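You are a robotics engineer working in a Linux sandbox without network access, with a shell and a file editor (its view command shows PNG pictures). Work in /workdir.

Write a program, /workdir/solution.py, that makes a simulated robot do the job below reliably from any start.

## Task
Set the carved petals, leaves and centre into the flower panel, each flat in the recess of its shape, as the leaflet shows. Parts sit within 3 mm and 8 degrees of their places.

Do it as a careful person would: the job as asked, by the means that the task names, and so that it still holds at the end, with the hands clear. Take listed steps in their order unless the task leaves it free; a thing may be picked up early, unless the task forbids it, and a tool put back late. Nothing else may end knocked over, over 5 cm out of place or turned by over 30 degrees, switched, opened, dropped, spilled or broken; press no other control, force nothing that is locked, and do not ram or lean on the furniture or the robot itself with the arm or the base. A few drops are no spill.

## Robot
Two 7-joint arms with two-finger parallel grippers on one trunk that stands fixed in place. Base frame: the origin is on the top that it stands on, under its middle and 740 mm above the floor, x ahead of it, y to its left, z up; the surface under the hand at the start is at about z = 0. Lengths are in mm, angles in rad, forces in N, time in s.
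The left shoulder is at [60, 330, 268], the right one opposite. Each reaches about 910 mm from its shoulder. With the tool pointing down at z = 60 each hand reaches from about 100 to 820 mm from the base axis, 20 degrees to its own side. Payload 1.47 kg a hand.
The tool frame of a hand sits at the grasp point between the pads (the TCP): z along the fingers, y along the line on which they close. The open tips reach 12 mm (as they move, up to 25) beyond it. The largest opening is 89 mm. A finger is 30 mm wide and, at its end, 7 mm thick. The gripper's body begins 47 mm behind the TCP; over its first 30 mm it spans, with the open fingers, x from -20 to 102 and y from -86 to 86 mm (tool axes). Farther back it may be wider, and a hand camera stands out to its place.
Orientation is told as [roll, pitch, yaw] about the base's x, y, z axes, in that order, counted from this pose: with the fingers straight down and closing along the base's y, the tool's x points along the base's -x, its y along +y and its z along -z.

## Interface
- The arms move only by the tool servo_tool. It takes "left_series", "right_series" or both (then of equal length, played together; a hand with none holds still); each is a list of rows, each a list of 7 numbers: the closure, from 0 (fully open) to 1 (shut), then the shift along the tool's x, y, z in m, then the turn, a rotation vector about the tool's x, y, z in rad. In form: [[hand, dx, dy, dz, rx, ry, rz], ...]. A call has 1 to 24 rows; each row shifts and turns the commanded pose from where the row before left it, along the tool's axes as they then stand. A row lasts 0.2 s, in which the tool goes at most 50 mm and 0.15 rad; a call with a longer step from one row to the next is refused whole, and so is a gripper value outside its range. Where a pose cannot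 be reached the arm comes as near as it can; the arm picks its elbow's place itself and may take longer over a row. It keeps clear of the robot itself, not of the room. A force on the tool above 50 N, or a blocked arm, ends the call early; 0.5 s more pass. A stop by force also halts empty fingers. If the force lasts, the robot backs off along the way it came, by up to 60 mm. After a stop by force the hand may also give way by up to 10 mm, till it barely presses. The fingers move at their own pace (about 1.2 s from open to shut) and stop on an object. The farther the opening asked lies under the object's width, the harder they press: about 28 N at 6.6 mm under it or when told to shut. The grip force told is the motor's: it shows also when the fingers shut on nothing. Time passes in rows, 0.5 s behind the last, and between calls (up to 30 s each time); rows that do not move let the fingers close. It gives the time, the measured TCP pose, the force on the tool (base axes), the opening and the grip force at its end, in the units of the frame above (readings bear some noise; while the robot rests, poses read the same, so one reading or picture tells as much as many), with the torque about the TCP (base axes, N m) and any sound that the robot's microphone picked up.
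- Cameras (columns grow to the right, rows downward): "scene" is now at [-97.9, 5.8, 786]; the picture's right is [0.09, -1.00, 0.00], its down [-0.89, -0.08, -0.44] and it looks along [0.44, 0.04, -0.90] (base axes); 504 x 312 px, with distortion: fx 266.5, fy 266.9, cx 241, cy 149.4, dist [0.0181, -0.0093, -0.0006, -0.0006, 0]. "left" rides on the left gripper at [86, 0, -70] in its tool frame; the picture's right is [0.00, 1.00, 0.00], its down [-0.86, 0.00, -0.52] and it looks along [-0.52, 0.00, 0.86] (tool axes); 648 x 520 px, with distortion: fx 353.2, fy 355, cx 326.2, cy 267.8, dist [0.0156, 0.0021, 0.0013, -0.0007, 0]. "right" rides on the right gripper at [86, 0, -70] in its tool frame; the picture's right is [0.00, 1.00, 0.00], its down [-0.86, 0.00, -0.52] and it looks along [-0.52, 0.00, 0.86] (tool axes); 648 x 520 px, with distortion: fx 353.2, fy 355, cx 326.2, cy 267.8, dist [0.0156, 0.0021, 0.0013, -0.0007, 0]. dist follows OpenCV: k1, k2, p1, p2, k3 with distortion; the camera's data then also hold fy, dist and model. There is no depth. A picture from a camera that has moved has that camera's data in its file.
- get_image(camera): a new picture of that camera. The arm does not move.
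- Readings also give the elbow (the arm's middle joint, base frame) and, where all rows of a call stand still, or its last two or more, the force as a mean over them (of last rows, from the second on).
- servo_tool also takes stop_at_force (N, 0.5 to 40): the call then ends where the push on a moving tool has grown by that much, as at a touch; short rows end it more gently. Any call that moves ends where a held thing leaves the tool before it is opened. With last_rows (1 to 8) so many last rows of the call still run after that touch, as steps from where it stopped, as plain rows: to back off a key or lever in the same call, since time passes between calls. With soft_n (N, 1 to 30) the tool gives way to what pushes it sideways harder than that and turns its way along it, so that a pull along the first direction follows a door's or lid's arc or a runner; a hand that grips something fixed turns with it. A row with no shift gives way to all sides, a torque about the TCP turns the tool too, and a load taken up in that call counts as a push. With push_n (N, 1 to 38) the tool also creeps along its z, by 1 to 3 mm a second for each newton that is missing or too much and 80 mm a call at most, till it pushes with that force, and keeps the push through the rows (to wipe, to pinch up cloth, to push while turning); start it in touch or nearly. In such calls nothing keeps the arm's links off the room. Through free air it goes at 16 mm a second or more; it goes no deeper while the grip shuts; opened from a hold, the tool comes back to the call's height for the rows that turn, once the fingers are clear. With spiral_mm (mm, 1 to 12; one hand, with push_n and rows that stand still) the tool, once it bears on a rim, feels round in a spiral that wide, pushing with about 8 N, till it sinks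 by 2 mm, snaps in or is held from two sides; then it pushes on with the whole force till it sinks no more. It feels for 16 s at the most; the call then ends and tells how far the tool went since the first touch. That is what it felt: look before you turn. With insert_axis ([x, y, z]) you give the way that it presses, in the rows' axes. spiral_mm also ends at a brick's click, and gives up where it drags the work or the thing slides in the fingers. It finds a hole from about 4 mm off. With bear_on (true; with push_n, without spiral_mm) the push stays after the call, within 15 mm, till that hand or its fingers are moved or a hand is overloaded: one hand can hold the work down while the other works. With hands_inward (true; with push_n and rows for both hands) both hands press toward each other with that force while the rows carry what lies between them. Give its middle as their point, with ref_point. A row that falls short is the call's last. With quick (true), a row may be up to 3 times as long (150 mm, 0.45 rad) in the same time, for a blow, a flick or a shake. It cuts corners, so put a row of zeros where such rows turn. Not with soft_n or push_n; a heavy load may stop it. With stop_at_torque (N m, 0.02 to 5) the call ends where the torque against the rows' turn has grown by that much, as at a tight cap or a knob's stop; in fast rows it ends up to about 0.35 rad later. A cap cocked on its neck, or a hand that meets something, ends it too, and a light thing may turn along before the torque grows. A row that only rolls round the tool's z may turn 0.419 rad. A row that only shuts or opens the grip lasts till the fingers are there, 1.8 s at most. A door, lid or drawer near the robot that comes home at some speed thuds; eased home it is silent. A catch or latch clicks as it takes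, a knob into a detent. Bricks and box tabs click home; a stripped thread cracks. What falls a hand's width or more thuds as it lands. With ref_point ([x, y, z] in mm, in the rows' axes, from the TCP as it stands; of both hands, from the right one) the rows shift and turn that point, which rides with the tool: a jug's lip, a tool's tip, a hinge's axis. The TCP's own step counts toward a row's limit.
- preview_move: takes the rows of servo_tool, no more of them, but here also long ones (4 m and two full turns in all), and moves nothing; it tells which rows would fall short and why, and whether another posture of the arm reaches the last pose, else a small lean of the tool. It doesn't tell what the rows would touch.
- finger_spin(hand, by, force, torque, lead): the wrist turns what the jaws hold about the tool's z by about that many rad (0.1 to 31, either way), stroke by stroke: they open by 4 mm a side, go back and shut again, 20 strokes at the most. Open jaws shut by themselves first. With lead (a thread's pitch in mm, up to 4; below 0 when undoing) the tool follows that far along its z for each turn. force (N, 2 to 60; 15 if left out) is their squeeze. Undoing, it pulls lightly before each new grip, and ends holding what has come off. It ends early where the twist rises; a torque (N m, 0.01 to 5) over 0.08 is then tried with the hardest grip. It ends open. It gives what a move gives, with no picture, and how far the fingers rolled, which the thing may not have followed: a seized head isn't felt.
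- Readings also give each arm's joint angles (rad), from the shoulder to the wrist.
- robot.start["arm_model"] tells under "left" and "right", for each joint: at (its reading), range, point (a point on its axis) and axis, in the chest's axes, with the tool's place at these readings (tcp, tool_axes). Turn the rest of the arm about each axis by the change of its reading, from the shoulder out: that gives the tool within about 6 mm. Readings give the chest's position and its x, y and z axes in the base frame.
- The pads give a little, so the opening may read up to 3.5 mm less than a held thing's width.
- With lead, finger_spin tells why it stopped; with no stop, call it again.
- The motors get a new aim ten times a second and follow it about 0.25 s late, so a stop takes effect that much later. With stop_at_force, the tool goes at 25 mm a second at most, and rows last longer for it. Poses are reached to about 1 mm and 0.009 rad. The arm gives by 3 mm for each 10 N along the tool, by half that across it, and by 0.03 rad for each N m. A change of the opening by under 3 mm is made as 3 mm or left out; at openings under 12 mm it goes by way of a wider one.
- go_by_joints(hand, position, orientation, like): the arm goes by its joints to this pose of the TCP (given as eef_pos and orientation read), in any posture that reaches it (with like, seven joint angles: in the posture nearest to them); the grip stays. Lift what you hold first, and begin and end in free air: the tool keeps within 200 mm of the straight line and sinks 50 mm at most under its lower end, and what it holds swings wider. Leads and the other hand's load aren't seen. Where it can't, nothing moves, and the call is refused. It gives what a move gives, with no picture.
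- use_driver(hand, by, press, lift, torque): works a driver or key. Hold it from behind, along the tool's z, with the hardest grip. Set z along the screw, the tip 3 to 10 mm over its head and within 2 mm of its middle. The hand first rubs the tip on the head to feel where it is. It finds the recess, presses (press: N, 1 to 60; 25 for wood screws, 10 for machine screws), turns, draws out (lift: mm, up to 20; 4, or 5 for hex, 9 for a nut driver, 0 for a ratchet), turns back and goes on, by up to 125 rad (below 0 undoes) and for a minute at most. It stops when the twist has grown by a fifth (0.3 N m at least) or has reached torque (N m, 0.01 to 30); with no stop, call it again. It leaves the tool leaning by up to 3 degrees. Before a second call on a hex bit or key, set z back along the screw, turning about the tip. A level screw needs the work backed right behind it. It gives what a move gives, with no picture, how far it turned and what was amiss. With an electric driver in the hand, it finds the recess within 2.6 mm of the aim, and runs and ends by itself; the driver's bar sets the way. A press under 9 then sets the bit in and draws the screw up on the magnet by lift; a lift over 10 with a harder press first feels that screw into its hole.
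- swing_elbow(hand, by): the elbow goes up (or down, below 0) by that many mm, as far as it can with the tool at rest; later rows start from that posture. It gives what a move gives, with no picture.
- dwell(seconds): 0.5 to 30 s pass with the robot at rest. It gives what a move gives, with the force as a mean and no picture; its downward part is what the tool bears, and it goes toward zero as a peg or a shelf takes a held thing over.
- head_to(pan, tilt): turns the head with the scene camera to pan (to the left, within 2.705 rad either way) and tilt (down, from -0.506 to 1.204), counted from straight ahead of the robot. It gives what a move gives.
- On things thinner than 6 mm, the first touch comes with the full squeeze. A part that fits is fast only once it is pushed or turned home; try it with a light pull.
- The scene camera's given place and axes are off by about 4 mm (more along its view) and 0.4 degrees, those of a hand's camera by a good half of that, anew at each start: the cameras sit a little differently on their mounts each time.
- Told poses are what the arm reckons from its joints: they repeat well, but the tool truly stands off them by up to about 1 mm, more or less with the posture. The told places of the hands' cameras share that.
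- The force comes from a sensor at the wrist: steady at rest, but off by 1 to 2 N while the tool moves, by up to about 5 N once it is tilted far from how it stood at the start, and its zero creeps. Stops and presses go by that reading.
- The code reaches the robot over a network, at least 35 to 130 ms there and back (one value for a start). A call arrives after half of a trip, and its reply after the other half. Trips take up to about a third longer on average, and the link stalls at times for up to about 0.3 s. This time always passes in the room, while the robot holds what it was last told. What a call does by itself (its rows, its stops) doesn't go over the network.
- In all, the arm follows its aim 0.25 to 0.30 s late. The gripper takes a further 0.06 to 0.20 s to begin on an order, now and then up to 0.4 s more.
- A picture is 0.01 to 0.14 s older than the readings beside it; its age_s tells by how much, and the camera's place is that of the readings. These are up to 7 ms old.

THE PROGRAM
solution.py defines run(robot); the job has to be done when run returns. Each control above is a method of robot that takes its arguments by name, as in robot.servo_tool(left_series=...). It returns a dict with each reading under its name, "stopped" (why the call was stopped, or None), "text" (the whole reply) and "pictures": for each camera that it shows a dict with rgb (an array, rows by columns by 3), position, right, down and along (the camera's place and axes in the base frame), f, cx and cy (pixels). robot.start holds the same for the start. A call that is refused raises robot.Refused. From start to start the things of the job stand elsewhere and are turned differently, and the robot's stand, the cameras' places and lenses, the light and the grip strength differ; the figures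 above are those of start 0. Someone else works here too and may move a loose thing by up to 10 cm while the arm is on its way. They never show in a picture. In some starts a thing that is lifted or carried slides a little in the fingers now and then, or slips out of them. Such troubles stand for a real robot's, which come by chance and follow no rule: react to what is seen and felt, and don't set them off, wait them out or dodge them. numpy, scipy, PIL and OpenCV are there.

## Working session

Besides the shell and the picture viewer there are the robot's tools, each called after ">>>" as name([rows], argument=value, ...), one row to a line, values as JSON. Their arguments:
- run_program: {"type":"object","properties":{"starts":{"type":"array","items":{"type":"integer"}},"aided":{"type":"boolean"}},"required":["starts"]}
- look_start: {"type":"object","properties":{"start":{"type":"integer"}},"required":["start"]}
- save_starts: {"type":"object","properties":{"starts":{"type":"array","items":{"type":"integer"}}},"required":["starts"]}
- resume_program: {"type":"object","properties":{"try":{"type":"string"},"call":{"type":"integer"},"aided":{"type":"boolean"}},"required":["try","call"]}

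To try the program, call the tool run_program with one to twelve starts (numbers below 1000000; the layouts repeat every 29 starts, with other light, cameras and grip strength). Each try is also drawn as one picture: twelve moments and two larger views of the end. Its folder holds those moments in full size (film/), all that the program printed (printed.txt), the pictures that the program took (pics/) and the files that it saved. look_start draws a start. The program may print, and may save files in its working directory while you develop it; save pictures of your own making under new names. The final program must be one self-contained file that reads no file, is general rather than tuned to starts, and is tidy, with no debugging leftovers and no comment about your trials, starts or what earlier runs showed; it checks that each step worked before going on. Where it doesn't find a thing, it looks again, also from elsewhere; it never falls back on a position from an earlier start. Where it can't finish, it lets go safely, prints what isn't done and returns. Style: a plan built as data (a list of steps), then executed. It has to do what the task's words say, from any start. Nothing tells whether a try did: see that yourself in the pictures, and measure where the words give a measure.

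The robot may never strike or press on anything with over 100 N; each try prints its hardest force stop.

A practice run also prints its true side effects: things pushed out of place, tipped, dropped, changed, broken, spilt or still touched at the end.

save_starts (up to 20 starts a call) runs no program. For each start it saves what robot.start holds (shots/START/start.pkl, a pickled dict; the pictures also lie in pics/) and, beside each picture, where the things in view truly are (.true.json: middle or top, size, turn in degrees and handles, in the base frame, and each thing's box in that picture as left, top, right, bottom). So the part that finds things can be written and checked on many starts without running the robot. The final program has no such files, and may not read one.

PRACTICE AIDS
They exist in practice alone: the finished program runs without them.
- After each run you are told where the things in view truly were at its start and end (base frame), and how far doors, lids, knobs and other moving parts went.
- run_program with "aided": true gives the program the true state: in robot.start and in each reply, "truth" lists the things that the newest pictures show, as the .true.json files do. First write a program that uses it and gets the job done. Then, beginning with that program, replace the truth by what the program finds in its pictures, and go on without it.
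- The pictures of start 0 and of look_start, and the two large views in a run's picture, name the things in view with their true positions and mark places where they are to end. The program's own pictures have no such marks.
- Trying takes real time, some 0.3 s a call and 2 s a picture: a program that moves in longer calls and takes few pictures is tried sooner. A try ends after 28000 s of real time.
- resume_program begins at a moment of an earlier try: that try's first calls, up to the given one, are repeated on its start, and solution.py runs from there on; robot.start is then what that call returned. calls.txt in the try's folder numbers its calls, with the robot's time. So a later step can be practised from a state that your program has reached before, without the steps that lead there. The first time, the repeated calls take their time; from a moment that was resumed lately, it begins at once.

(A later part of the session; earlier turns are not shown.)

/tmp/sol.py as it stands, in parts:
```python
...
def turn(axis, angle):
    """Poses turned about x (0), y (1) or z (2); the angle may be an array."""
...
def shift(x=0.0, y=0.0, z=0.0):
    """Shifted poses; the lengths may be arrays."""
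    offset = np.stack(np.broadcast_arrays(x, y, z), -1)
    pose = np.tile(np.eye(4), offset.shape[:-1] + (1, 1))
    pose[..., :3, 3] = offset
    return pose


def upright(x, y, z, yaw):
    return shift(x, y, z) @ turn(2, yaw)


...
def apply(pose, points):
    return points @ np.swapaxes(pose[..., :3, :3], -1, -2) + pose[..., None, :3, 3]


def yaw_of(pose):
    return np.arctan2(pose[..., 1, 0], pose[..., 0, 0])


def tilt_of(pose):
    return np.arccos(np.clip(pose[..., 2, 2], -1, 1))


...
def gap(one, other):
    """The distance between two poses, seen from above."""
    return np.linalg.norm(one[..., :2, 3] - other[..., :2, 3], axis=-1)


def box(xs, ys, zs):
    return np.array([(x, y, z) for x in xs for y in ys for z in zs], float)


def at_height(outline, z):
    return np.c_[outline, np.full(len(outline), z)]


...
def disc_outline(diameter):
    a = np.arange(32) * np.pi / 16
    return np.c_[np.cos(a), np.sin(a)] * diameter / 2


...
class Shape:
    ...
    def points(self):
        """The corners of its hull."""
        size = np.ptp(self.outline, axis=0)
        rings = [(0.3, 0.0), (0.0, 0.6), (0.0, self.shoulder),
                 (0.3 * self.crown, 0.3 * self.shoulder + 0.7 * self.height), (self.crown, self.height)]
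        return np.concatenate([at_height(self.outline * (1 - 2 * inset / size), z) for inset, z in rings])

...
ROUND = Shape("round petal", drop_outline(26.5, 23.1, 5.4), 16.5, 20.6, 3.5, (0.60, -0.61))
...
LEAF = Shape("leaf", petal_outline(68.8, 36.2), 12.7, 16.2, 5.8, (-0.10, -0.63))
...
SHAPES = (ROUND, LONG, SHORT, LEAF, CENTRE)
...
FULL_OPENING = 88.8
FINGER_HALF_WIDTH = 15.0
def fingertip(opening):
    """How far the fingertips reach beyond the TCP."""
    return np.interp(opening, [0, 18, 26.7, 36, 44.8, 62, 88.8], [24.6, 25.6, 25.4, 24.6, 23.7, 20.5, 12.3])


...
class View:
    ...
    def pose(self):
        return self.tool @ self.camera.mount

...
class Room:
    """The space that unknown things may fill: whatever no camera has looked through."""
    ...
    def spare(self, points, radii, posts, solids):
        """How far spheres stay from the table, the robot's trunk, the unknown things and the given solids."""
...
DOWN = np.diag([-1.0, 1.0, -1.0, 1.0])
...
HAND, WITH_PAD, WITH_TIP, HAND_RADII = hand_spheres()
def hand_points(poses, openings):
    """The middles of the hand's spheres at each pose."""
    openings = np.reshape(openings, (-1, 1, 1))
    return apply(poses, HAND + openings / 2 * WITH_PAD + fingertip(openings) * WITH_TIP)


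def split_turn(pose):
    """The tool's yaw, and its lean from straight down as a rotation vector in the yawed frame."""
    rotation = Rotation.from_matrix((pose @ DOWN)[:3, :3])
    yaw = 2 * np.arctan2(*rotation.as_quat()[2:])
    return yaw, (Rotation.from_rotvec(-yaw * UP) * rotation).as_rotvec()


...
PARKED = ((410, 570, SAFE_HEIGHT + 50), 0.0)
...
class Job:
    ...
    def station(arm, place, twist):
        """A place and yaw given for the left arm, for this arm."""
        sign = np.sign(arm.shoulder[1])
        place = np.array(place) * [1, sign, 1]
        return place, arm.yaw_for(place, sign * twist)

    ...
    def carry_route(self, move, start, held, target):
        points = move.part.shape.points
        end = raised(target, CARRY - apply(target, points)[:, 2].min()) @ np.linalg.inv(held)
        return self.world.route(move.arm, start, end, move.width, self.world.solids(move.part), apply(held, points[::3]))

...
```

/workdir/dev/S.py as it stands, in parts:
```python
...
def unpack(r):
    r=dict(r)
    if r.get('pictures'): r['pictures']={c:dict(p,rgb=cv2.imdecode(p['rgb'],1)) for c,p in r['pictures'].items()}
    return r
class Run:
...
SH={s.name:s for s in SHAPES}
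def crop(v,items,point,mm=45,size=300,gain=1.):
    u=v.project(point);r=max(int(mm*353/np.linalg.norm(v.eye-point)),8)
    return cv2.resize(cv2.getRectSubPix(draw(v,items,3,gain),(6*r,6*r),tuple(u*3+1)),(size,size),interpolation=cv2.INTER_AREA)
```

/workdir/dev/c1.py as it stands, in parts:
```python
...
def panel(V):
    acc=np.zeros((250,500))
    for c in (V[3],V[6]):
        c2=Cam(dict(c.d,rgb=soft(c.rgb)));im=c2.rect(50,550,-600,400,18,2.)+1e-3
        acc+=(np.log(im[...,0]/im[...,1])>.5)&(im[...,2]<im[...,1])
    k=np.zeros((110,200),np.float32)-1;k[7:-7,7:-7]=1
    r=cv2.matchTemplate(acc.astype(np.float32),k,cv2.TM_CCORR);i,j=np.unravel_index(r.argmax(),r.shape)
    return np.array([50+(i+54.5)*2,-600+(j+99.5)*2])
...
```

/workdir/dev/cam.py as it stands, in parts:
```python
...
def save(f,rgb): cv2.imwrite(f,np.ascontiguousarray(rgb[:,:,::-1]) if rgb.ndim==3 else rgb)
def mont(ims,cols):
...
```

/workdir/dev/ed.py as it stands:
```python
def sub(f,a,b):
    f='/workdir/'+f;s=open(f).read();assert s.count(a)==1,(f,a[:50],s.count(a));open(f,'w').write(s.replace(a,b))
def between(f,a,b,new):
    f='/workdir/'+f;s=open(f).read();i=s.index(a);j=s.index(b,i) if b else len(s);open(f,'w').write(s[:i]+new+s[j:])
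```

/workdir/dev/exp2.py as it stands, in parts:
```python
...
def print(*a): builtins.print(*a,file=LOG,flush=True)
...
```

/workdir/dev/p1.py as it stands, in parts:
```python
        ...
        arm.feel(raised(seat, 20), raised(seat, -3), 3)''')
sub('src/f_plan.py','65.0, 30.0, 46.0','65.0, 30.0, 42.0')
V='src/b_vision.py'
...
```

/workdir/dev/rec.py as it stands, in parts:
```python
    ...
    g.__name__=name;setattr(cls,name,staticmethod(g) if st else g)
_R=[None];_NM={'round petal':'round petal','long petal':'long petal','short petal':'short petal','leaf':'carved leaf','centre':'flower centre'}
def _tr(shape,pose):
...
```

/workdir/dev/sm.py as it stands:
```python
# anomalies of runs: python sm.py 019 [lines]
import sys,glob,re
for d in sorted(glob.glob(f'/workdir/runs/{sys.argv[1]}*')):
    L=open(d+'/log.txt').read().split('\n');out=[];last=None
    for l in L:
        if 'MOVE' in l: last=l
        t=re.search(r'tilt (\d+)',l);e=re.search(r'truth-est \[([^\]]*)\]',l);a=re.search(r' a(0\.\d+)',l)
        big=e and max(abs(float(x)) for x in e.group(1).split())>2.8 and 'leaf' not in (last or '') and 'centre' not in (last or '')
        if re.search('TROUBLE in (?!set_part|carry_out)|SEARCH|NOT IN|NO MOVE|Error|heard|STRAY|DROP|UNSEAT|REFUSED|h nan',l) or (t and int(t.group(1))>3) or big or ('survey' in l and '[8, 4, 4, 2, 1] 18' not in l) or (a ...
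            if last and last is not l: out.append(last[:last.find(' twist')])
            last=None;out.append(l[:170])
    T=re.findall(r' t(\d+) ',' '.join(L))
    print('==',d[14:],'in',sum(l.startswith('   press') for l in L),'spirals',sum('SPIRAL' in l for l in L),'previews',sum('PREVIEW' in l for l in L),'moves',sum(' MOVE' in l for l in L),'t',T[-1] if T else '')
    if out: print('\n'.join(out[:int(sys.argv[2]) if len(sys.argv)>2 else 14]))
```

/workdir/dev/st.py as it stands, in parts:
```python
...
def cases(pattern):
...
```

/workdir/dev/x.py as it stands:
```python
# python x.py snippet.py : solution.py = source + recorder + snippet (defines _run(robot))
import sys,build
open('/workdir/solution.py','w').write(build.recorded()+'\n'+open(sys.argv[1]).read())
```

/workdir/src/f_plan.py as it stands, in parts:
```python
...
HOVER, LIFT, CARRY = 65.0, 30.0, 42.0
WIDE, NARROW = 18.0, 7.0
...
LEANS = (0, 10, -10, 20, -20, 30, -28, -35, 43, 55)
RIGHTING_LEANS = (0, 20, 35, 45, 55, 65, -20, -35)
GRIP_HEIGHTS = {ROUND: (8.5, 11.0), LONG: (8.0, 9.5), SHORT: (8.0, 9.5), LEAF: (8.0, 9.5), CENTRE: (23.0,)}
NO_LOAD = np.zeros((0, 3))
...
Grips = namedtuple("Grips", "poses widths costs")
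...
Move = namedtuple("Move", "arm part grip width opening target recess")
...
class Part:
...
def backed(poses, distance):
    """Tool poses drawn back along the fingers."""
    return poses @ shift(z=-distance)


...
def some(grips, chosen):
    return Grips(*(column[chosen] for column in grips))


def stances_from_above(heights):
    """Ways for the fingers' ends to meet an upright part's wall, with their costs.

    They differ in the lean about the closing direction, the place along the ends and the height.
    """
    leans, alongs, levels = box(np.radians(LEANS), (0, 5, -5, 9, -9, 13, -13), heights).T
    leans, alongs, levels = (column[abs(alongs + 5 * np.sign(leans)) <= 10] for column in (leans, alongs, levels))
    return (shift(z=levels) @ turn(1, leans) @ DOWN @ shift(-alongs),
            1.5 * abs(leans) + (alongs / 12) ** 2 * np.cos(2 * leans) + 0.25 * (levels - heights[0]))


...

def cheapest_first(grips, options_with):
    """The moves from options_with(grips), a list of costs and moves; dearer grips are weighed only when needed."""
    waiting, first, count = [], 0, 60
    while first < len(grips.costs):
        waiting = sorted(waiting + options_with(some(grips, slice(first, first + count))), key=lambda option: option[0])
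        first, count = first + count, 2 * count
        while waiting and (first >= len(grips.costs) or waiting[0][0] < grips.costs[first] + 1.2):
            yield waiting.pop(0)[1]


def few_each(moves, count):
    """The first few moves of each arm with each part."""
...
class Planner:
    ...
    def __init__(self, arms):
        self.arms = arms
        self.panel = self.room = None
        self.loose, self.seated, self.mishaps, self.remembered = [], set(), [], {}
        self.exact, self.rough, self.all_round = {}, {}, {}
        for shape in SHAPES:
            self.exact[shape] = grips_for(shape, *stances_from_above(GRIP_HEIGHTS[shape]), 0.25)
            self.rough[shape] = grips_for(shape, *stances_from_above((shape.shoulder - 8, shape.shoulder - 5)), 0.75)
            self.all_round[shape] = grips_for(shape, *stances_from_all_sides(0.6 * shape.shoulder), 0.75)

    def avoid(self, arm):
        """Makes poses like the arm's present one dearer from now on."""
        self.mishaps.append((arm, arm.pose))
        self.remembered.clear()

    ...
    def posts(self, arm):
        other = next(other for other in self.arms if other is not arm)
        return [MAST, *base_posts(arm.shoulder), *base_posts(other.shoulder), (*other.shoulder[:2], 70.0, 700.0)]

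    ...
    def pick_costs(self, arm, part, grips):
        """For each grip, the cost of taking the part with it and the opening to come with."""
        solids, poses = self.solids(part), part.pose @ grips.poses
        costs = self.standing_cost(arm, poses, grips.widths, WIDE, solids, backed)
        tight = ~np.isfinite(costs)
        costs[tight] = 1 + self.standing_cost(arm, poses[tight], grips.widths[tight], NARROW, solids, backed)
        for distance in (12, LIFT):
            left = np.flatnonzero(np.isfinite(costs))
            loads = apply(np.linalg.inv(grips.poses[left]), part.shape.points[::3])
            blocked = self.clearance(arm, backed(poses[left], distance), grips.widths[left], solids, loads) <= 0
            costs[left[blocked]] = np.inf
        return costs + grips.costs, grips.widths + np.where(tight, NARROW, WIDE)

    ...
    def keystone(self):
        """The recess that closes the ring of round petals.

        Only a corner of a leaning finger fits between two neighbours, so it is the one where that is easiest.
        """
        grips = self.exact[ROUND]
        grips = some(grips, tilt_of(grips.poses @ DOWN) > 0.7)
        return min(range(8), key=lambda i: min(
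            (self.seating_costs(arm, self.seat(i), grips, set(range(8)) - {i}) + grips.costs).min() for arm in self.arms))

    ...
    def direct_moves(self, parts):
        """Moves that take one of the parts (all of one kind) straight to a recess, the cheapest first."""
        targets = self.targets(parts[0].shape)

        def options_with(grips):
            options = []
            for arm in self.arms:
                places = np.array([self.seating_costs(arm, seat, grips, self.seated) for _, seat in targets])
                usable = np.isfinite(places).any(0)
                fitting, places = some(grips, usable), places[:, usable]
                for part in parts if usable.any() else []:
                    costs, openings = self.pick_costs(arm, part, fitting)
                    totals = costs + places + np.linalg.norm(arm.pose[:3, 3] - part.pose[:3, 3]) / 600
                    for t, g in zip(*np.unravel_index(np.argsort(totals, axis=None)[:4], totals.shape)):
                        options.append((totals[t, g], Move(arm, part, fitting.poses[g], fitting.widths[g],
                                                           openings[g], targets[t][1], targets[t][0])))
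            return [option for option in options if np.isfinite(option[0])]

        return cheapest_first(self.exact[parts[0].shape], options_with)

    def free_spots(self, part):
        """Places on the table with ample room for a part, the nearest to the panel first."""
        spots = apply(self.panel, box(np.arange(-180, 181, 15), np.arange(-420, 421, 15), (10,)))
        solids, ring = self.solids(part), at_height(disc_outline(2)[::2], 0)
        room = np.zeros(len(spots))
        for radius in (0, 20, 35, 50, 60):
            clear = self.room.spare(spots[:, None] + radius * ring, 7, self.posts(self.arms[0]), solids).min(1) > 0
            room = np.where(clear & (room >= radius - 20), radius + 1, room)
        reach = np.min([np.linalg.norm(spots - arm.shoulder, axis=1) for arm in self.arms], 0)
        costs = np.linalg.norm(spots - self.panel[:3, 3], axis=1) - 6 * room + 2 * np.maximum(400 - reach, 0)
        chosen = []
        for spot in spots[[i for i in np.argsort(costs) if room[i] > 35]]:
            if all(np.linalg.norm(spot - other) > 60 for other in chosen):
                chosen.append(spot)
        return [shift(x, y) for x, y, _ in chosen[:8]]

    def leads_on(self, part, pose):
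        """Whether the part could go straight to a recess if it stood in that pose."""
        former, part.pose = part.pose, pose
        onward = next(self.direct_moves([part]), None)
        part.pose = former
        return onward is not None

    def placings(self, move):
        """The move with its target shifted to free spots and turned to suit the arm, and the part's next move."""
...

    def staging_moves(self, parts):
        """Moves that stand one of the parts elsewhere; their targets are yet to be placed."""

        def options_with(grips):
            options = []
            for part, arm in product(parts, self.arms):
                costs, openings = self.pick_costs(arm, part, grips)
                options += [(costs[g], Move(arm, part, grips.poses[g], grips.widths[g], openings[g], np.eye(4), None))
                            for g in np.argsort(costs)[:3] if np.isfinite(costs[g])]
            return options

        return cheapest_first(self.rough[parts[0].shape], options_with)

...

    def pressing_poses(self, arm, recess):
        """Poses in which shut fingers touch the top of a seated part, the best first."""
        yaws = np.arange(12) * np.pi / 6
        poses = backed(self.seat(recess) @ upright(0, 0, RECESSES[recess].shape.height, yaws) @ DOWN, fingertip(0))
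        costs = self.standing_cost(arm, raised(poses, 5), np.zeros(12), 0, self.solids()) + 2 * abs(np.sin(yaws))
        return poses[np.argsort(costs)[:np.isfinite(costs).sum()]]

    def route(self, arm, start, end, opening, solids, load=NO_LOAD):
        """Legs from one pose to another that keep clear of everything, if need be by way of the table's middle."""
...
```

```bash
cd /workdir/dev && python sm.py 022 200 | grep -v "dropped on purpose\|SEARCH done\|in attempt" | sed 's/truth-est//; s/round petal/rp/' | cut -c1-135 | head -90
```

```text
== 022_start10 in 7 spirals 3 previews 0 moves 17 t 694
#81 t148 MOVE left rp (224.5 -288.0 0.0 y25.0 t0.0) -> 5 w23.0 o41 lean [0. 0.]/0
   DROP (227.2 -252.2 44.9 y5.8 t0.3)
   STRAY 3 [ 232. -224.   10.] (224.0 -226.5 10.1 y-71.2 t89.4) q 0.84  [ 0.3  0.1 -0.2] yaw 0.2 true 90
#163 t294 MOVE right rp (286.9 -338.7 0.0 y95.8 t0.0) -> 3 w26.5 o44 lean [ -0. -10.]/-10
   DROP (283.4 -340.9 82.7 y97.8 t57.6)
   STRAY 3 [ 312. -408.   10.] (312.1 -409.8 -0.0 y167.2 t0.1) q 0.85  [ 0.9 -0.2 -0.3] yaw -3.2 true 0
#199 t361 MOVE right rp (312.1 -409.8 0.0 y167.2 t0.0) -> 3 w26.5 o44 lean [0. 0.]/0
   hold a0.62 [-0.3 -1.3 -0.0 | -0.0 -0.0 2.8] w 26.5  [ 0.6 -0.1  0.4] yaw -3.7 tilt 0
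#260 t476 MOVE right rp (423.5 -225.3 0.0 y-90.0 t0.0) -> 1 w23.0 o41 lean [0. 0.]/0
   DROP (327.6 -57.0 46.0 y8.9 t0.3)
   STRAY 3 [328. -56.  30.] (322.5 -54.1 23.6 y41.9 t76.4) q 0.80  [ 0.4  0.  -0. ] yaw 1.1 true 77
#292 t532 MOVE left rp (322.5 -54.1 23.6 y41.9 t76.4) -> (421.9 -90.3 2.2 y45.4 t10.0) w23.6 o42 lean [-3. -1.]/65
   STRAY 3 [420. -88.  10.] (417.5 -90.3 0.8 y41.5 t0.9) q 0.92  [ 0.7  0.2 -1.1] yaw -0.5 true 0
   NO MOVE rp (0s) ['(224.0 -226.5 10.1 y-71.2 t89.4)']
  #456 TROUBLE in search no rp is to be seen within reach
   NO MOVE rp (0s) ['(224.0 -226.5 10.1 y-71.2 t89.4)']
  #528 TROUBLE in search no rp is to be seen within reach
   NO MOVE rp (0s) ['(224.0 -226.5 10.1 y-71.2 t89.4)']
  #597 TROUBLE in search no rp is to be seen within reach
== 022_start11 in 7 spirals 5 previews 0 moves 23 t 1270
survey 86s panel (274.1 -200.2 0.0 y0.0 t0.0) [8, 4, 4, 2, 1] 28 ['[0.1 -1.8 0.3 | 0.1 -0.2 0.4]', '[-2.3 0.9 -0.5 | -0.0 0.1 -0.2]'] t
#108 t214 MOVE right rp (310.1 -489.5 0.0 y-161.4 t0.0) -> 7 w26.5 o44 lean [0. 0.]/0
   DROP (301.6 -226.0 71.5 y-21.6 t55.1)
   STRAY 2 [ 432. -100.   10.] (425.8 -104.6 20.9 y163.5 t132.0) q 0.71  [ 1.6 -0.6 -3. ] yaw 97.5 true 90
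#144 t281 MOVE left rp (425.8 -104.6 20.9 y163.5 t132.0) -> (114.1 -41.5 15.0 y-24.3 t100.0) w25.2 o32 lean [-9. -2.]/-35
   STRAY 2 [100. -60.  10.] (111.3 -65.9 11.4 y63.2 t94.0) q 0.93  [ 0.6 -0.2 -0.7] yaw -3.2 true 90
#178 t354 MOVE right rp (111.3 -65.9 11.4 y63.2 t94.0) -> (113.2 -43.0 9.7 y105.2 t55.0) w23.0 o41 lean [22.  4.]/-35
   STRAY 3 [112. -40.  10.] (112.6 -39.6 20.1 y103.8 t178.3) q 0.90  [0.5 0.8 0.2] yaw -0.8 true 180
#215 t441 MOVE left rp (112.6 -39.6 20.1 y103.8 t178.3) -> (117.8 -55.4 15.7 y-103.3 t100.0) w23.0 o41 lean [  2. -14.]/65
   STRAY 2 [112. -52.  10.] (123.5 -57.0 13.1 y-113.0 t91.4) q 0.96  [-0.1  0.7  0.1] yaw -2.0 true 90
#251 t525 MOVE right rp (123.5 -57.0 13.1 y-113.0 t91.4) -> (113.2 -43.0 10.4 y-74.8 t55.0) w23.0 o41 lean [12.  1.]/-35
   STRAY 3 [120. -36.  10.] (120.6 -36.9 1.0 y-97.7 t0.5) q 0.94  [ 0.5  0.9 -1.3] yaw 0.7 true 0
#332 t678 MOVE right rp (334.6 -539.9 0.0 y162.5 t0.0) -> 6 w23.0 o41 lean [  0. -10.]/-10
   DROP (314.0 -257.4 39.7 y-79.9 t0.4)
   STRAY 3 [ 312. -248.   20.] (315.0 -250.9 16.1 y-109.1 t16.7) q 0.87  [ 0.  -0.3 -1. ] yaw -1.9 true 17
#365 t732 MOVE left rp (315.0 -250.9 16.1 y-109.1 t16.7) -> (108.6 -49.5 1.1 y-60.0 t5.0) w23.1 o41 lean [6. 1.]/-20
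   STRAY 2 [108. -52.  10.] (109.1 -50.4 0.9 y-62.4 t0.7) q 0.93  [ 0.   0.4 -1.2] yaw -0.6 true 0
#439 t858 MOVE right rp (433.5 -133.6 0.0 y-117.4 t0.0) -> 3 w26.5 o44 lean [  0. -10.]/-10
   DROP (428.3 -132.5 36.9 y-117.0 t0.0)
   STRAY 3 [ 412. -104.   10.] (411.6 -102.0 20.2 y-173.7 t179.4) q 0.95  [0.4 0.1 0.1] yaw -0.3 true 180
#474 t921 MOVE left rp (411.6 -102.0 20.2 y-173.7 t179.4) -> (117.1 -55.0 17.3 y66.5 t115.0) w26.2 o44 lean [0. 1.]/65
   STRAY 2 [112. -60.  10.] (122.1 -64.9 11.1 y58.9 t92.2) q 0.97  [ 0.5  0.3 -0.7] yaw -1.9 true 90
#509 t1000 MOVE right rp (122.1 -64.9 11.1 y58.9 t92.2) -> (113.2 -43.0 9.7 y105.2 t55.0) w23.0 o41 lean [20.  2.]/-35
   STRAY 3 [116. -40.  10.] (115.6 -39.7 0.1 y103.0 t1.4) q 0.90  [ 0.3  0.5 -0.4] yaw -1.0 true 0
#609 t1202 MOVE right rp (408.9 39.9 0.0 y0.0 t0.0) -> 5 w26.2 o44 lean [  0. -35.]/-35
   DROP (403.3 50.1 55.1 y-2.2 t0.5)
   STRAY 3 [384. -36.  10.] (380.8 -34.0 0.2 y44.2 t1.4) q 0.82  [-0.1  0.1 -0.5] yaw -1.2 true 0
#645 t1270 MOVE left rp (381.1 -34.1 0.0 y44.2 t0.0) -> (408.9 39.9 0.0 y120.0 t0.0) w23.0 o41 lean [0. 0.]/0
  #648 TROUBLE in pick_up the fingers met something beside a rp
   STRAY 3 [384. -32.  10.] (380.5 -33.8 0.3 y44.5 t1.8) q 0.84  [ 0.2 -0.2 -0.6] yaw -1.5 true 0
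   NO MOVE rp (2s) ['(380.8 -33.8 0.0 y44.5 t0.0)']
  #758 TROUBLE in search no rp is to be seen within reach
   NO MOVE rp (1s) ['(380.8 -33.8 0.0 y44.5 t0.0)']
  #839 TROUBLE in search no rp is to be seen within reach
   NO MOVE rp (1s) ['(380.8 -33.8 0.0 y44.5 t0.0)']
   STRAY 3 [ 264. -648.   10.] (252.5 -652.0 5.6 y-143.4 t23.4) q 0.39  [ 31.1 418.8   7. ] yaw 74.4 true 0
   STRAY 3 [360. 180.  10.] (364.1 166.6 4.1 y-114.6 t84.0) q 0.37  [  26.6 -204.1    4.8] yaw 157.6 true 0
  #922 TROUBLE in search no rp is to be seen within reach
```

```bash
cd /workdir/dev && export OMP_NUM_THREADS=1 OPENBLAS_NUM_THREADS=1 && cat > e_.py <<'EOF'
from ed import *
f='src/f_plan.py'
sub(f,'RIGHTING_LEANS = (0, 20, 35, 45, 55, 65, -20, -35)\n','RIGHTING_LEAN = 65\nALONGS = (0, 5, -5, 9, -9, 13, -13)\n')
between(f,'def stances_from_above','def cheapest_first','''def grips_on(points, stances, costs, most_skew, give):
    """Grips on a convex body in each stance, for level closing directions all round, the cheapest first.

    A stance is a pose of the fingers' ends, seen from the middle between both contacts. The pads
    sink in by the give. The skew is the angle between the closing direction and the line through the contacts.
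    """
    found = []
    for closing in turn(2, np.arange(24) * np.pi / 12):
        own = points @ closing[:3, :3]
        near, far = (own[side * own[:, 1] > (side * own[:, 1]).max() - give].mean(0) for side in (1, -1))
        width = np.ptp(own[:, 1])
        skew = np.arctan(np.linalg.norm((near - far)[::2]) / width)
        if skew < most_skew and width < FULL_OPENING - WIDE:
            poses = closing @ shift(*(near + far) / 2) @ backed(stances, fingertip(width))
            found.append((poses, np.full(len(costs), width), costs + 3 * skew + 0.06 * width))
    grips = Grips(*map(np.concatenate, zip(*found)))
    return some(grips, np.argsort(grips.costs, kind="stable"))


def seating_grips(shape):
    """Grips on an upright part's wall that keep it true and stay above the panel.

    They differ in the closing direction, the lean about it, the place along the fingers' ends and the height.
    """
    choices = box(np.radians(LEANS), ALONGS, GRIP_HEIGHTS[shape])
    leans, alongs, heights = choices[abs(choices[:, 1] + 5 * np.sign(choices[:, 0])) <= 10].T
    costs = 1.5 * abs(leans) + (alongs / 12) ** 2 * np.cos(2 * leans) + 0.25 * (heights - heights.min())
    stances = shift(z=heights) @ turn(1, leans) @ DOWN @ shift(-alongs)
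    return grips_on(at_height(shape.outline, 0), stances, costs, 0.25, 0.15)


def shifting_grips(part):
    """Grips that will do for moving a part, however it lies."""
    leans, alongs, depths = box(np.radians(LEANS), ALONGS, (7, 4, 1, -2, -5)).T
    costs = 1.5 * abs(leans) + (alongs / 12) ** 2 + 0.15 * abs(depths - 4)
    stances = turn(1, leans) @ DOWN @ shift(-alongs, 0, depths)
    grips = grips_on(apply(part.pose, part.shape.points), stances, costs, 0.75, 1.0)
    grips = grips._replace(poses=np.linalg.inv(part.pose) @ grips.poses)
    x, y, z = np.moveaxis(apply(np.linalg.inv(grips.poses), part.shape.points), -1, 0)
    between_pads = (abs(x) < FINGER_HALF_WIDTH - 1) & (z < fingertip(grips.widths)[:, None] - 2)
    return some(grips, np.ptp(y * between_pads, axis=1) > grips.widths - 0.7)


def rests_for(shape, grips, leans):
    """For each grip, the most upright pose in which it can put the part down with one of the leans, and its cost."""
    rests, costs = [], []
    for lean in np.radians(leans):
        poses = turn(1, lean) @ DOWN @ np.linalg.inv(grips.poses)
        x, y, _ = apply(poses, shape.middle)[:, 0].T
        rests.append(shift(-x, -y, -(poses[:, 2, :3] @ shape.points.T).min(1) - poses[:, 2, 3]) @ poses)
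        clear = (hand_points(rests[-1] @ grips.poses, grips.widths)[..., 2] > HAND_RADII + 0.5).all(1)
        costs.append(np.where(clear, 4 * tilt_of(poses) + 1.5 * abs(lean), np.inf))
    return np.array(rests)[np.argmin(costs, 0), np.arange(len(grips.costs))], np.min(costs, 0)


''')
between(f,'        self.exact, self.rough','    def avoid','''        self.grips = {shape: seating_grips(shape) for shape in SHAPES}

''')
sub(f,'grips = self.exact[ROUND]','grips = self.grips[ROUND]')
sub(f,'cheapest_first(self.exact[parts[0].shape], options_with)','cheapest_first(self.grips[parts[0].shape], options_with)')
sub(f,'''        for distance in (12, LIFT):
            left = np.flatnonzero(np.isfinite(costs))
            loads = apply(np.linalg.inv(grips.poses[left]), part.shape.points[::3])
''','''        # The part may be touching something, so it is taken a little smaller.
        body = 0.88 * part.shape.points[::3] + 0.12 * part.shape.middle
        for distance in (12, LIFT):
            left = np.flatnonzero(np.isfinite(costs))
            loads = apply(np.linalg.inv(grips.poses[left]), body)
''')
between(f,'    def staging_moves','    def pressing_poses','''    def shifting_moves(self, part, leans):
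        """Moves that put a part down elsewhere, as upright as can be with these leans, the cheapest first."""
        grips = shifting_grips(part)
        grips = grips._replace(costs=grips.costs + rests_for(part.shape, grips, leans)[1])

        def options_with(grips):
            rests, options = rests_for(part.shape, grips, leans)[0], []
            for arm in self.arms:
                costs, openings = self.pick_costs(arm, part, grips)
                options += [(costs[g], Move(arm, part, grips.poses[g], grips.widths[g], openings[g], rests[g], None))
                            for g in np.argsort(costs)[:3] if np.isfinite(costs[g])]
            return options

        moves = cheapest_first(some(grips, np.argsort(grips.costs)[:np.isfinite(grips.costs).sum()]), options_with)
        return (placed for move in few_each(moves, 6) for placed in islice(self.placings(move), 2))

    def moves(self, shape):
        """The moves worth trying with the loose parts of this kind, the best first; toppled ones go before all."""
        parts = [part for part in self.loose if part.shape is shape]
        for part in (part for part in parts if part.toppled):
            yield from self.shifting_moves(part, LEANS + (RIGHTING_LEAN,))
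            yield from self.shifting_moves(part, LEANS[:7])
        parts = [part for part in parts if not part.toppled]
        if parts:
            yield from few_each(self.direct_moves(parts), 5)
        for part in parts:
            yield from self.shifting_moves(part, LEANS)

''')
between(f,'    def free_spots','    def leads_on','''    def free_spots(self, part):
        """Places on the table with ample room for a part and for a leaning hand, the handiest first."""
        spots = box(np.arange(90, 600, 15), np.arange(-480, 481, 15), (10,))
        solids, ring = self.solids(part), at_height(disc_outline(2)[::2], 0)
        room = np.zeros(len(spots))
        for radius in (0, 20, 35, 50, 65, 80):
            clear = self.room.spare(spots[:, None] + radius * ring, 7, self.posts(self.arms[0]), solids).min(1) > 0
            room = np.where(clear & (room >= radius - 20), radius + 1, room)
        reach = np.min([np.linalg.norm(spots - arm.shoulder, axis=1) for arm in self.arms], 0)
        costs = (np.linalg.norm(spots - self.panel[:3, 3], axis=1) - 5 * room
                 + 2 * np.maximum(400 - reach, 0) + np.maximum(240 - spots[:, 0], 0))
        chosen = []
        for spot in spots[[i for i in np.argsort(costs) if room[i] > 35]]:
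            if len(chosen) < 10 and all(np.linalg.norm(spot - other) > 80 for other in chosen):
                chosen.append(spot)
        return [shift(x, y) for x, y, _ in chosen]

''')
EOF
python e_.py; cat > nm.py <<'EOF'
# replan from a recorded state: python nm.py run kind index
from S import *
class Fake:
    def __init__(s,R): s.start=unpack(R.calls[0][2])
def world_at(R,n):
    job=Job(Fake(R));w=job.world;w.panel=n['panel'];w.seated=set(n['seated']);w.loose=[Part(SH[s],p) for s,p in n['loose']]
    sv=[x for x in R.notes if x['kind']=='survey'][0];room=Room.__new__(Room);room.filled=np.unpackbits(sv['filled'])[:np.prod(Room.COUNT)].reshape(Room.COUNT)>0
    room.distance=ndimage.distance_transform_edt(np.pad(~room.filled,((0,0),(0,0),(0,14)),constant_values=True),Room.CELL).astype(np.float32);w.room=room
    for a in job.arms: place,yaw=job.station(a,*PARKED);a.pose=upright(*place,yaw)@DOWN
    return job
def P(T): return '(%.0f %.0f %.0f y%.0f t%.0f)'%(*T[:3,3],np.degrees(yaw_of(T)),np.degrees(tilt_of(T)))
def first(job,shape):
    w=job.world
    for i,m in enumerate(w.moves(shape)):
        g=m.part.pose@m.grip;c=job.carry_route(m,backed(g,LIFT),np.linalg.inv(m.grip),m.target)
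        if c and w.route(m.arm,m.arm.pose,backed(g,HOVER),m.opening,w.solids()): return i,m
    return None,None
def tell(m): return '%s %s -> %s %s w%.1f o%.0f lean %s/%.0f'%(m.arm.side,P(m.part.pose),m.recess,P(m.target),m.width,m.opening,np.degrees(split_turn(m.part.pose@m.grip)[1][:2]).round(),np.degrees(split_turn(m.target@m.grip)[1][1]))
if __name__=='__main__':
  for run in sys.argv[1:]:
    R=Run(run);n=[n for n in R.notes if n['kind']=='nomove'][0];job=world_at(R,n);t=time.time();i,m=first(job,SH[n['shape']])
    print(run,i,m and tell(m),'%.1fs'%(time.time()-t))
EOF
python nm.py 022_start10 022_start11
```

```text
022_start10 0 left (224 -227 10 y-71 t89) -> None (354 -318 8 y-143 t41) w30.5 o48 lean [0. 0.]/65 0.7s
022_start11 None None 4.6s
```

```bash
cd /workdir/dev && export OMP_NUM_THREADS=1 OPENBLAS_NUM_THREADS=1 && cat > e_.py <<'EOF'
from ed import *
f='src/f_plan.py'
sub(f,'''        parts = [part for part in parts if not part.toppled]
        if parts:
            yield from few_each(self.direct_moves(parts), 5)
        for part in parts:
            yield from self.shifting_moves(part, LEANS)
''','''        ready = [part for part in parts if not part.toppled]
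        if ready:
            yield from few_each(self.direct_moves(ready), 5)
        in_the_way = [other for other in self.loose if other.shape is not shape
                      and any(gap(other.pose, part.pose) < 75 for part in parts)]
        for part in ready + in_the_way:
            yield from self.shifting_moves(part, LEANS)
''')
EOF
python e_.py; python nm.py 022_start11; python - <<'EOF'
from st import *
L=list(cases('022_start11'));run,n,sh,C,t=L[-3];save('o.png',mont([crop(k.view,[(sh,n['pose'])],n['pose'][:3,3],80,330) for k in C],3))
from nm import *
R=Run('022_start11');n=[n for n in R.notes if n['kind']=='nomove'][0];job=world_at(R,n);w=job.world
w.loose=[p for p in w.loose if not(p.shape is LEAF and p.pose[1,3]>-100)];i,m=first(job,ROUND);print(i,m and tell(m))
EOF
```

```text
022_start11 0 right (405 -61 0 y-121 t0) -> None (270 -480 0 y59 t0) w68.8 o87 lean [0. 0.]/0 6.0s
0 left (381 -34 0 y44 t0) -> None (405 45 0 y179 t0) w23.1 o41 lean [0. 0.]/0
```

View /workdir/dev/o.png

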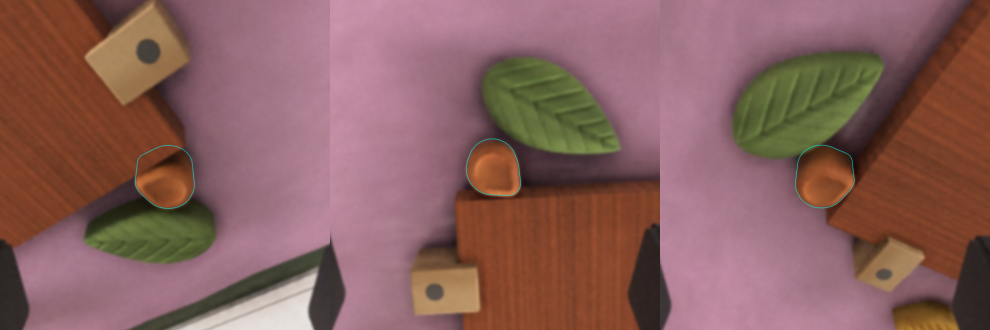

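```bash
cd /workdir/dev && python x.py drop.py && cat > sd.sh <<'EOF'
python sm.py $1 400 | grep -v "dropped on purpose\|SEARCH done\|in attempt\|DROP\|MOVE.*-> [0-9]" | sed -E 's/truth-est//; s/ petal//; s/\[[ 0-9.-]*\] \(/(/; s/\.[0-9]([ )])/\1/g; s/ +/ /g; s/\[[^]]*\] yaw [^ ]* //' | cut -c1-${3:-120} | head -${2:-100}
EOF
```

```text
(no output)
```

>>> run_program(starts=[10,12,13], aided=true)

```text
start 10: the program ran to its end; ended at 1418 s after 805 calls; force stops 0; side effects: none; picture: runs/023_start10/film.png
truly, at the start (base frame, mm): round petal middle [386.0, -280.0, 10.0], turned -78.0 degrees; round petal middle [424.0, -14.0, 10.0], turned 26.0 degrees; round petal middle [496.0, -263.0, 10.0], turned 110.0 degrees; round petal middle [381.0, -377.0, 10.0], turned 180.0 degrees; round petal middle [165.0, -88.0, 10.0], turned 171.0 degrees; long petal middle [280.0, 305.0, 8.0], turned 165.0 degrees; long petal middle [330.0, 438.0, 8.0], turned 17.0 degrees; long petal middle [442.0, 311.0, 8.0], turned -156.0 degrees; long petal middle [429.0, 234.0, 8.0], turned -68.0 degrees; short petal middle [404.0, 437.0, 8.0], turned 98.0 degrees; short petal middle [198.0, 345.0, 8.0], turned 23.0 degrees; short petal middle [517.0, 343.0, 8.0], turned -36.0 degrees; carved leaf middle [419.0, 126.0, 8.0], turned -108.0 degrees; carved leaf middle [78.0, -88.0, 8.0], turned 35.0 degrees; flower centre middle [396.0, 39.0, 16.0], turned -155.0 degrees; flower panel leaflet middle [583.0, 0.0, 133.0], turned -90.0 degrees
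truly, at the end (base frame, mm): round petal middle [281.0, -426.0, 10.0], turned 143.0 degrees; round petal middle [287.0, -31.0, 22.0], turned -68.0 degrees; round petal middle [304.0, 13.0, 22.0], turned 23.0 degrees; round petal middle [261.0, 31.0, 22.0], turned 113.0 degrees; round petal middle [243.0, 13.0, 22.0], turned 159.0 degrees; round petal middle [243.0, -13.0, 22.0], turned -161.0 degrees; round petal middle [286.0, 30.0, 22.0], turned 68.0 degrees; round petal middle [261.0, -31.0, 22.0], turned -115.0 degrees; long petal middle [280.0, 305.0, 8.0], turned 165.0 degrees; long petal middle [330.0, 438.0, 8.0], turned 17.0 degrees; long petal middle [442.0, 311.0, 8.0], turned -156.0 degrees; long petal middle [429.0, 234.0, 8.0], turned -68.0 degrees; short petal middle [404.0, 437.0, 8.0], turned 98.0 degrees; short petal middle [198.0, 345.0, 8.0], turned 23.0 degrees; short petal middle [517.0, 343.0, 8.0], turned -36.0 degrees; carved leaf middle [419.0, 126.0, 8.0], turned -108.0 degrees
Not done: no round petal is to be seen within reach. Still to be set: 1 x round petal, 4 x long petal, 4 x short petal, 2 x leaf, 1 x centre

start 12: the program ran to its end; ended at 2200 s after 1228 calls; force stops 0; side effects: none; picture: runs/023_start12/film.png
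truly, at the start (base frame, mm): round petal middle [302.0, -338.0, 10.0], turned -71.0 degrees; round petal middle [480.0, -153.0, 10.0], turned -178.0 degrees; round petal middle [190.0, 1.0, 10.0], turned 62.0 degrees; round petal middle [324.0, -198.0, 10.0], turned -108.0 degrees; round petal middle [433.0, -320.0, 10.0], turned -26.0 degrees; round petal middle [155.0, -158.0, 10.0], turned -92.0 degrees; round petal middle [180.0, -97.0, 10.0], turned -95.0 degrees; round petal middle [597.0, -341.0, 10.0], turned -135.0 degrees; long petal middle [619.0, 400.0, 8.0], turned 31.0 degrees; long petal middle [486.0, 357.0, 8.0], turned 9.0 degrees; long petal middle [271.0, 278.0, 8.0], turned 151.0 degrees; short petal middle [359.0, 385.0, 8.0], turned -16.0 degrees; short petal middle [492.0, 257.0, 8.0], turned -79.0 degrees; carved leaf middle [376.0, 260.0, 8.0], turned -98.0 degrees; carved leaf middle [447.0, -48.0, 8.0], turned 125.0 degrees; flower centre middle [474.0, -207.0, 16.0], turned -28.0 degrees
truly, at the end (base frame, mm): round petal middle [354.0, -13.0, 22.0], turned -25.0 degrees; round petal middle [354.0, 13.0, 22.0], turned 25.0 degrees; round petal middle [312.0, 31.0, 22.0], turned 113.0 degrees; round petal middle [312.0, -31.0, 22.0], turned -112.0 degrees; round petal middle [337.0, 31.0, 22.0], turned 67.0 degrees; round petal middle [336.0, -31.0, 22.0], turned -66.0 degrees; round petal middle [293.0, -13.0, 22.0], turned -157.0 degrees; round petal middle [294.0, 13.0, 22.0], turned 157.0 degrees; long petal middle [375.0, -50.0, 20.0], turned -45.0 degrees; long petal middle [274.0, -50.0, 20.0], turned -134.0 degrees; long petal middle [374.0, 50.0, 20.0], turned 45.0 degrees; long petal middle [273.0, 50.0, 20.0],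 turned 135.0 degrees; short petal middle [388.0, 0.0, 20.0], turned 1.0 degrees; short petal middle [324.0, -64.0, 20.0], turned -89.0 degrees; short petal middle [260.0, 0.0, 20.0], turned 179.0 degrees; short petal middle [324.0, 64.0, 20.0], turned 90.0 degrees

start 13: the program ran to its end; ended at 1728 s after 939 calls; force stops 0; side effects: none; picture: runs/023_start13/film.png
truly, at the start (base frame, mm): round petal middle [196.0, -155.0, 10.0], turned 138.0 degrees; round petal middle [439.0, -154.0, 10.0], turned -134.0 degrees; round petal middle [548.0, -352.0, 10.0], turned -156.0 degrees; round petal middle [359.0, -297.0, 10.0], turned -9.0 degrees; round petal middle [454.0, -318.0, 10.0], turned -34.0 degrees; round petal middle [435.0, -217.0, 10.0], turned 85.0 degrees; round petal middle [191.0, -223.0, 10.0], turned 86.0 degrees; round petal middle [491.0, -392.0, 10.0], turned -35.0 degrees; long petal middle [298.0, 372.0, 8.0], turned 81.0 degrees; long petal middle [244.0, 241.0, 8.0], turned 150.0 degrees; long petal middle [202.0, 109.0, 8.0], turned -50.0 degrees; long petal middle [556.0, 311.0, 8.0], turned 19.0 degrees; short petal middle [450.0, 248.0, 8.0], turned -76.0 degrees; short petal middle [480.0, 155.0, 8.0], turned 36.0 degrees; short petal middle [432.0, 324.0, 8.0], turned 70.0 degrees; short petal middle [316.0, 273.0, 8.0], turned 85.0 degrees
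truly, at the end (base frame, mm): round petal middle [337.0, -19.0, 22.0], turned 65.0 degrees; round petal middle [327.0, -45.0, 26.0], turned -68.0 degrees; round petal middle [293.0, -37.0, 22.0], turned 156.0 degrees; round petal middle [293.0, -63.0, 22.0], turned -157.0 degrees; round petal middle [355.0, -37.0, 22.0], turned 20.0 degrees; round petal middle [336.0, -81.0, 22.0], turned -68.0 degrees; round petal middle [312.0, -80.0, 22.0], turned -112.0 degrees; round petal middle [311.0, -19.0, 22.0], turned 113.0 degrees; long petal middle [298.0, 372.0, 8.0], turned 81.0 degrees; long petal middle [244.0, 241.0, 8.0], turned 150.0 degrees; long petal middle [202.0, 109.0, 8.0], turned -50.0 degrees; long petal middle [556.0, 311.0, 8.0], turned 19.0 degrees; short petal middle [450.0, 248.0, 8.0], turned -76.0 degrees; short petal middle [480.0, 155.0, 8.0], turned 36.0 degrees; short petal middle [432.0, 324.0, 8.0], turned 70.0 degrees; short petal middle [316.0, 273.0, 8.0], turned 85.0 degrees
Not done: no round petal is to be seen within reach. Still to be set: 1 x round petal, 4 x long petal, 4 x short petal, 2 x leaf, 1 x centre
```

```bash
cd /workdir/dev && bash sd.sh 023 110 110
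```

```text
== 023_start10 in 7 spirals 1 previews 0 moves 21 t 1017
 STRAY 3 (267 -242 19 y-143 t177) q 0.82 true 180
#117 t219 MOVE left round (267 -242 19 y-143 t177) -> (470 -355 12 y56 t85) w23 o42 lean [ 0. -28.]/65
 #120 TROUBLE in pick_up the fingers did not close on the round
 STRAY 3 (358 -269 19 y-144 t179) q 0.86 true 180
#146 t274 MOVE left round (358 -269 19 y-144 t179) -> (471 -354 14 y19 t94) w23 o41 lean [ 0. -20.]/65
 STRAY 3 (472 -345 10 y63 t89) q 0.91 true 90
#179 t335 MOVE right round (472 -345 10 y63 t89) -> (550 -388 5 y69 t29) w28 o46 lean [0. 0.]/65
 STRAY 3 (551 -383 0 y63 t1) q 0.96 true 0
 #347 TROUBLE in search no round is to be seen within reach
 STRAY 3 (323 -34 19 y-86 t37) q 0.70 true 146
#440 t765 MOVE right round (323 -34 19 y-86 t37) -> (422 -253 3 y-141 t16) w28 o47 lean [0. 0.]/-28
 STRAY 3 (419 -253 19 y-151 t177) q 0.84 true 180
#473 t826 MOVE left round (419 -253 19 y-151 t177) -> (351 -309 12 y99 t77) w23 o41 lean [ 0. -35.]/65
 STRAY 3 (354 -303 9 y64 t89) q 0.84 true 90
#507 t891 MOVE right round (354 -303 9 y64 t89) -> (418 -259 5 y-153 t26) w27 o46 lean [0. 0.]/65
 STRAY 3 (418 -261 0 y-140 t1) q 0.93 true 0
 NO MOVE round (0s) []
 #660 TROUBLE in search no round is to be seen within reach
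 NO MOVE round (0s) []
 #729 TROUBLE in search no round is to be seen within reach
 NO MOVE round (0s) []
 #804 TROUBLE in search no round is to be seen within reach
== 023_start12 in 19 spirals 11 previews 0 moves 44 t 2174
 STRAY 3 (283 20 27 y109 t89) q 0.81 true 90
#118 t223 MOVE right round (283 20 27 y109 t89) -> (154 -2 5 y-54 t26) w26 o45 lean [ 0. -0.]/65
 STRAY 3 (162 1 0 y-85 t1) q 0.86 true 0
 STRAY 2 (69 -45 12 y142 t89) q 0.77 true 90
#232 t444 MOVE right round (69 -45 12 y142 t89) -> (126 -8 12 y-122 t84) w28 o47 lean [ -0. -20.]/-28
 STRAY 3 (141 -24 10 y57 t88) q 0.86 true 90
#267 t525 MOVE right round (141 -24 10 y57 t88) -> (475 -401 7 y160 t35) w30 o48 lean [0. 0.]/65
 STRAY 3 (479 -398 0 y140 t0) q 0.97 true 0
 NOT IN t614 [-4 -6 5 | -0 -0 0.9] SPIRAL
 STRAY 3 (257 -287 1 y-124 t1) q 0.79 true 180
 seen a1.00 tilt 180
 hold a1.00 [-0 0 0 | 0 0 1.8] w 22 tilt 180
 press round h -0 tilt 180
 STRAY 3 (295 -95 18 y-68 t2) q 0.87 true 0
#479 t907 MOVE left round (295 -95 18 y-68 t2) -> (135 -15 0 y-113 t2) w23 o41 lean [ 0. -0.]/-0
 STRAY 3 (134 -15 -0 y-109 t0) q 0.83 true 0
 STRAY 3 (419 249 0 y-67 t3) q 0.92 true 0
 STRAY 3 (369 217 14 y9 t90) q 0.92 true 90
#640 t1196 MOVE right long (369 217 14 y9 t90) -> (466 356 7 y14 t26) w56 o75 lean [0. 0.]/65
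 #643 TROUBLE in pick_up a part slipped out of the right hand
 STRAY 3 (365 217 15 y3 t91) q 0.97 true 90
#668 t1246 MOVE left long (365 217 15 y3 t91) -> (371 -298 6 y-108 t26) w56 o74 lean [-0. -0.]/65
 STRAY 3 (371 -296 0 y-111 t1) q 0.97 true 0
 #762 TROUBLE in insert a part slipped out of the right hand
 STRAY 3 (137 30 0 y-129 t1) q 0.85 true 0
 NOT IN t1545 [3 0 3 | -2 1 -0.2] SPIRAL
 STRAY 3 (202 124 0 y-107 t0) q 0.93 true 0
 STRAY 3 (355 159 34 y-81 t90) q 0.82 true 90
#960 t1742 MOVE left leaf (355 159 34 y-81 t90) -> (468 254 12 y-41 t22) w67 o86 lean [ -0. -20.]/65
 STRAY 3 (463 252 0 y-47 t1) q 0.93 true 0
 STRAY 3 (366 -80 19 y79 t9) q 0.56 
#1068 t1924 MOVE right centre (366 -80 19 y79 t9) -> (465 255 0 y-160 t0) w33 o52 lean [ 0. -0.]/-10
 STRAY 3 (469 269 16 y151 t90) q 0.89 
#1101 t1980 MOVE left centre (469 269 16 y151 t90) -> (467 258 4 y-120 t15) w33 o51 lean [ -0. -10.]/65
 STRAY 3 (467 261 30 y-96 t179) q 0.92 
#1133 t2038 MOVE left centre (467 261 30 y-96 t179) -> (472 268 16 y162 t79) w33 o51 lean [ 0. -35.]/65
 STRAY 3 (471 267 16 y-39 t91) q 0.89 
#1165 t2095 MOVE left centre (471 267 16 y-39 t91) -> (465 256 1 y51 t6) w33 o51 lean [ -0. -20.]/65
 STRAY 3 (465 256 0 y-46 t1) q 0.92 
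== 023_start13 in 7 spirals 2 previews 0 moves 28 t 1314
 #70 TROUBLE in insert a part slipped out of the right hand
 STRAY 3 (326 -58 22 y6 t88) q 0.80 true 90
#95 t184 MOVE right round (326 -58 22 y6 t88) -> (461 -83 10 y-88 t58) w30 o48 lean [0. 0.]/55
 STRAY 3 (471 -83 10 y-21 t90) q 0.94 true 90
#132 t266 MOVE left round (471 -83 10 y-21 t90) -> (353 216 10 y-169 t63) w30 o49 lean [ 0. -0.]/-35
 STRAY 3 (354 211 10 y-139 t89) q 0.94 true 90
#165 t324 MOVE left round (354 211 10 y-139 t89) -> (139 -63 5 y46 t30) w28 o46 lean [0. 0.]/65
 STRAY 3 (144 -61 0 y50 t0) q 0.95 true 0
 STRAY 3 (290 -44 32 y162 t133) q 0.81 true 131
#256 t480 MOVE right round (290 -44 32 y162 t133) -> (476 -426 10 y4 t62) w29 o47 lean [ 0. -10.]/65
 STRAY 3 (479 -427 12 y-0 t88) q 0.93 true 90
#289 t542 MOVE right round (479 -427 12 y-0 t88) -> (390 417 2 y153 t13) w25 o44 lean [ -0. -10.]/65
 STRAY 3 (400 410 10 y166 t88) q 0.96 true 90
#323 t605 MOVE left round (400 410 10 y166 t88) -> (139 -62 4 y51 t26) w27 o45 lean [0. 0.]/65
 STRAY 3 (144 -61 0 y40 t1) q 0.98 true 0
 #404 TROUBLE in pick_up the fingers did not close on the round
 STRAY 3 (297 -317 -0 y-6 t1) q 0.79 true 0
 STRAY 3 (377 -144 18 y155 t5) q 0.76 true 0
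#466 t857 MOVE left round (377 -144 18 y155 t5) -> (135 -59 1 y110 t5) w23 o41 lean [-0. -0.]/-0
 STRAY 3 (135 -61 0 y122 t1) q 0.97 true 0
 STRAY 3 (275 -150 29 y-164 t91) q 0.80 true 90
#580 t1060 MOVE left round (275 -150 29 y-164 t91) -> (139 -62 4 y38 t26) w25 o44 lean [-0. -0.]/65
 STRAY 3 (142 -66 0 y21 t1) q 0.96 true 0
 #644 TROUBLE in pick_up the fingers did not close on the round
 STRAY 3 (431 -154 0 y-172 t1) q 0.85 true 0
 STRAY 3 (335 -43 31 y-71 t119) q 0.82 true 120
 NO MOVE round (6s) ['(335 -43 31 y-71 t119)']
 #815 TROUBLE in search no round is to be seen within reach
 NO MOVE round (5s) ['(335 -43 31 y-71 t119)']
 #878 TROUBLE in search no round is to be seen within reach
 NO MOVE round (5s) ['(335 -43 31 y-71 t119)']
 #938 TROUBLE in search no round is to be seen within reach
```

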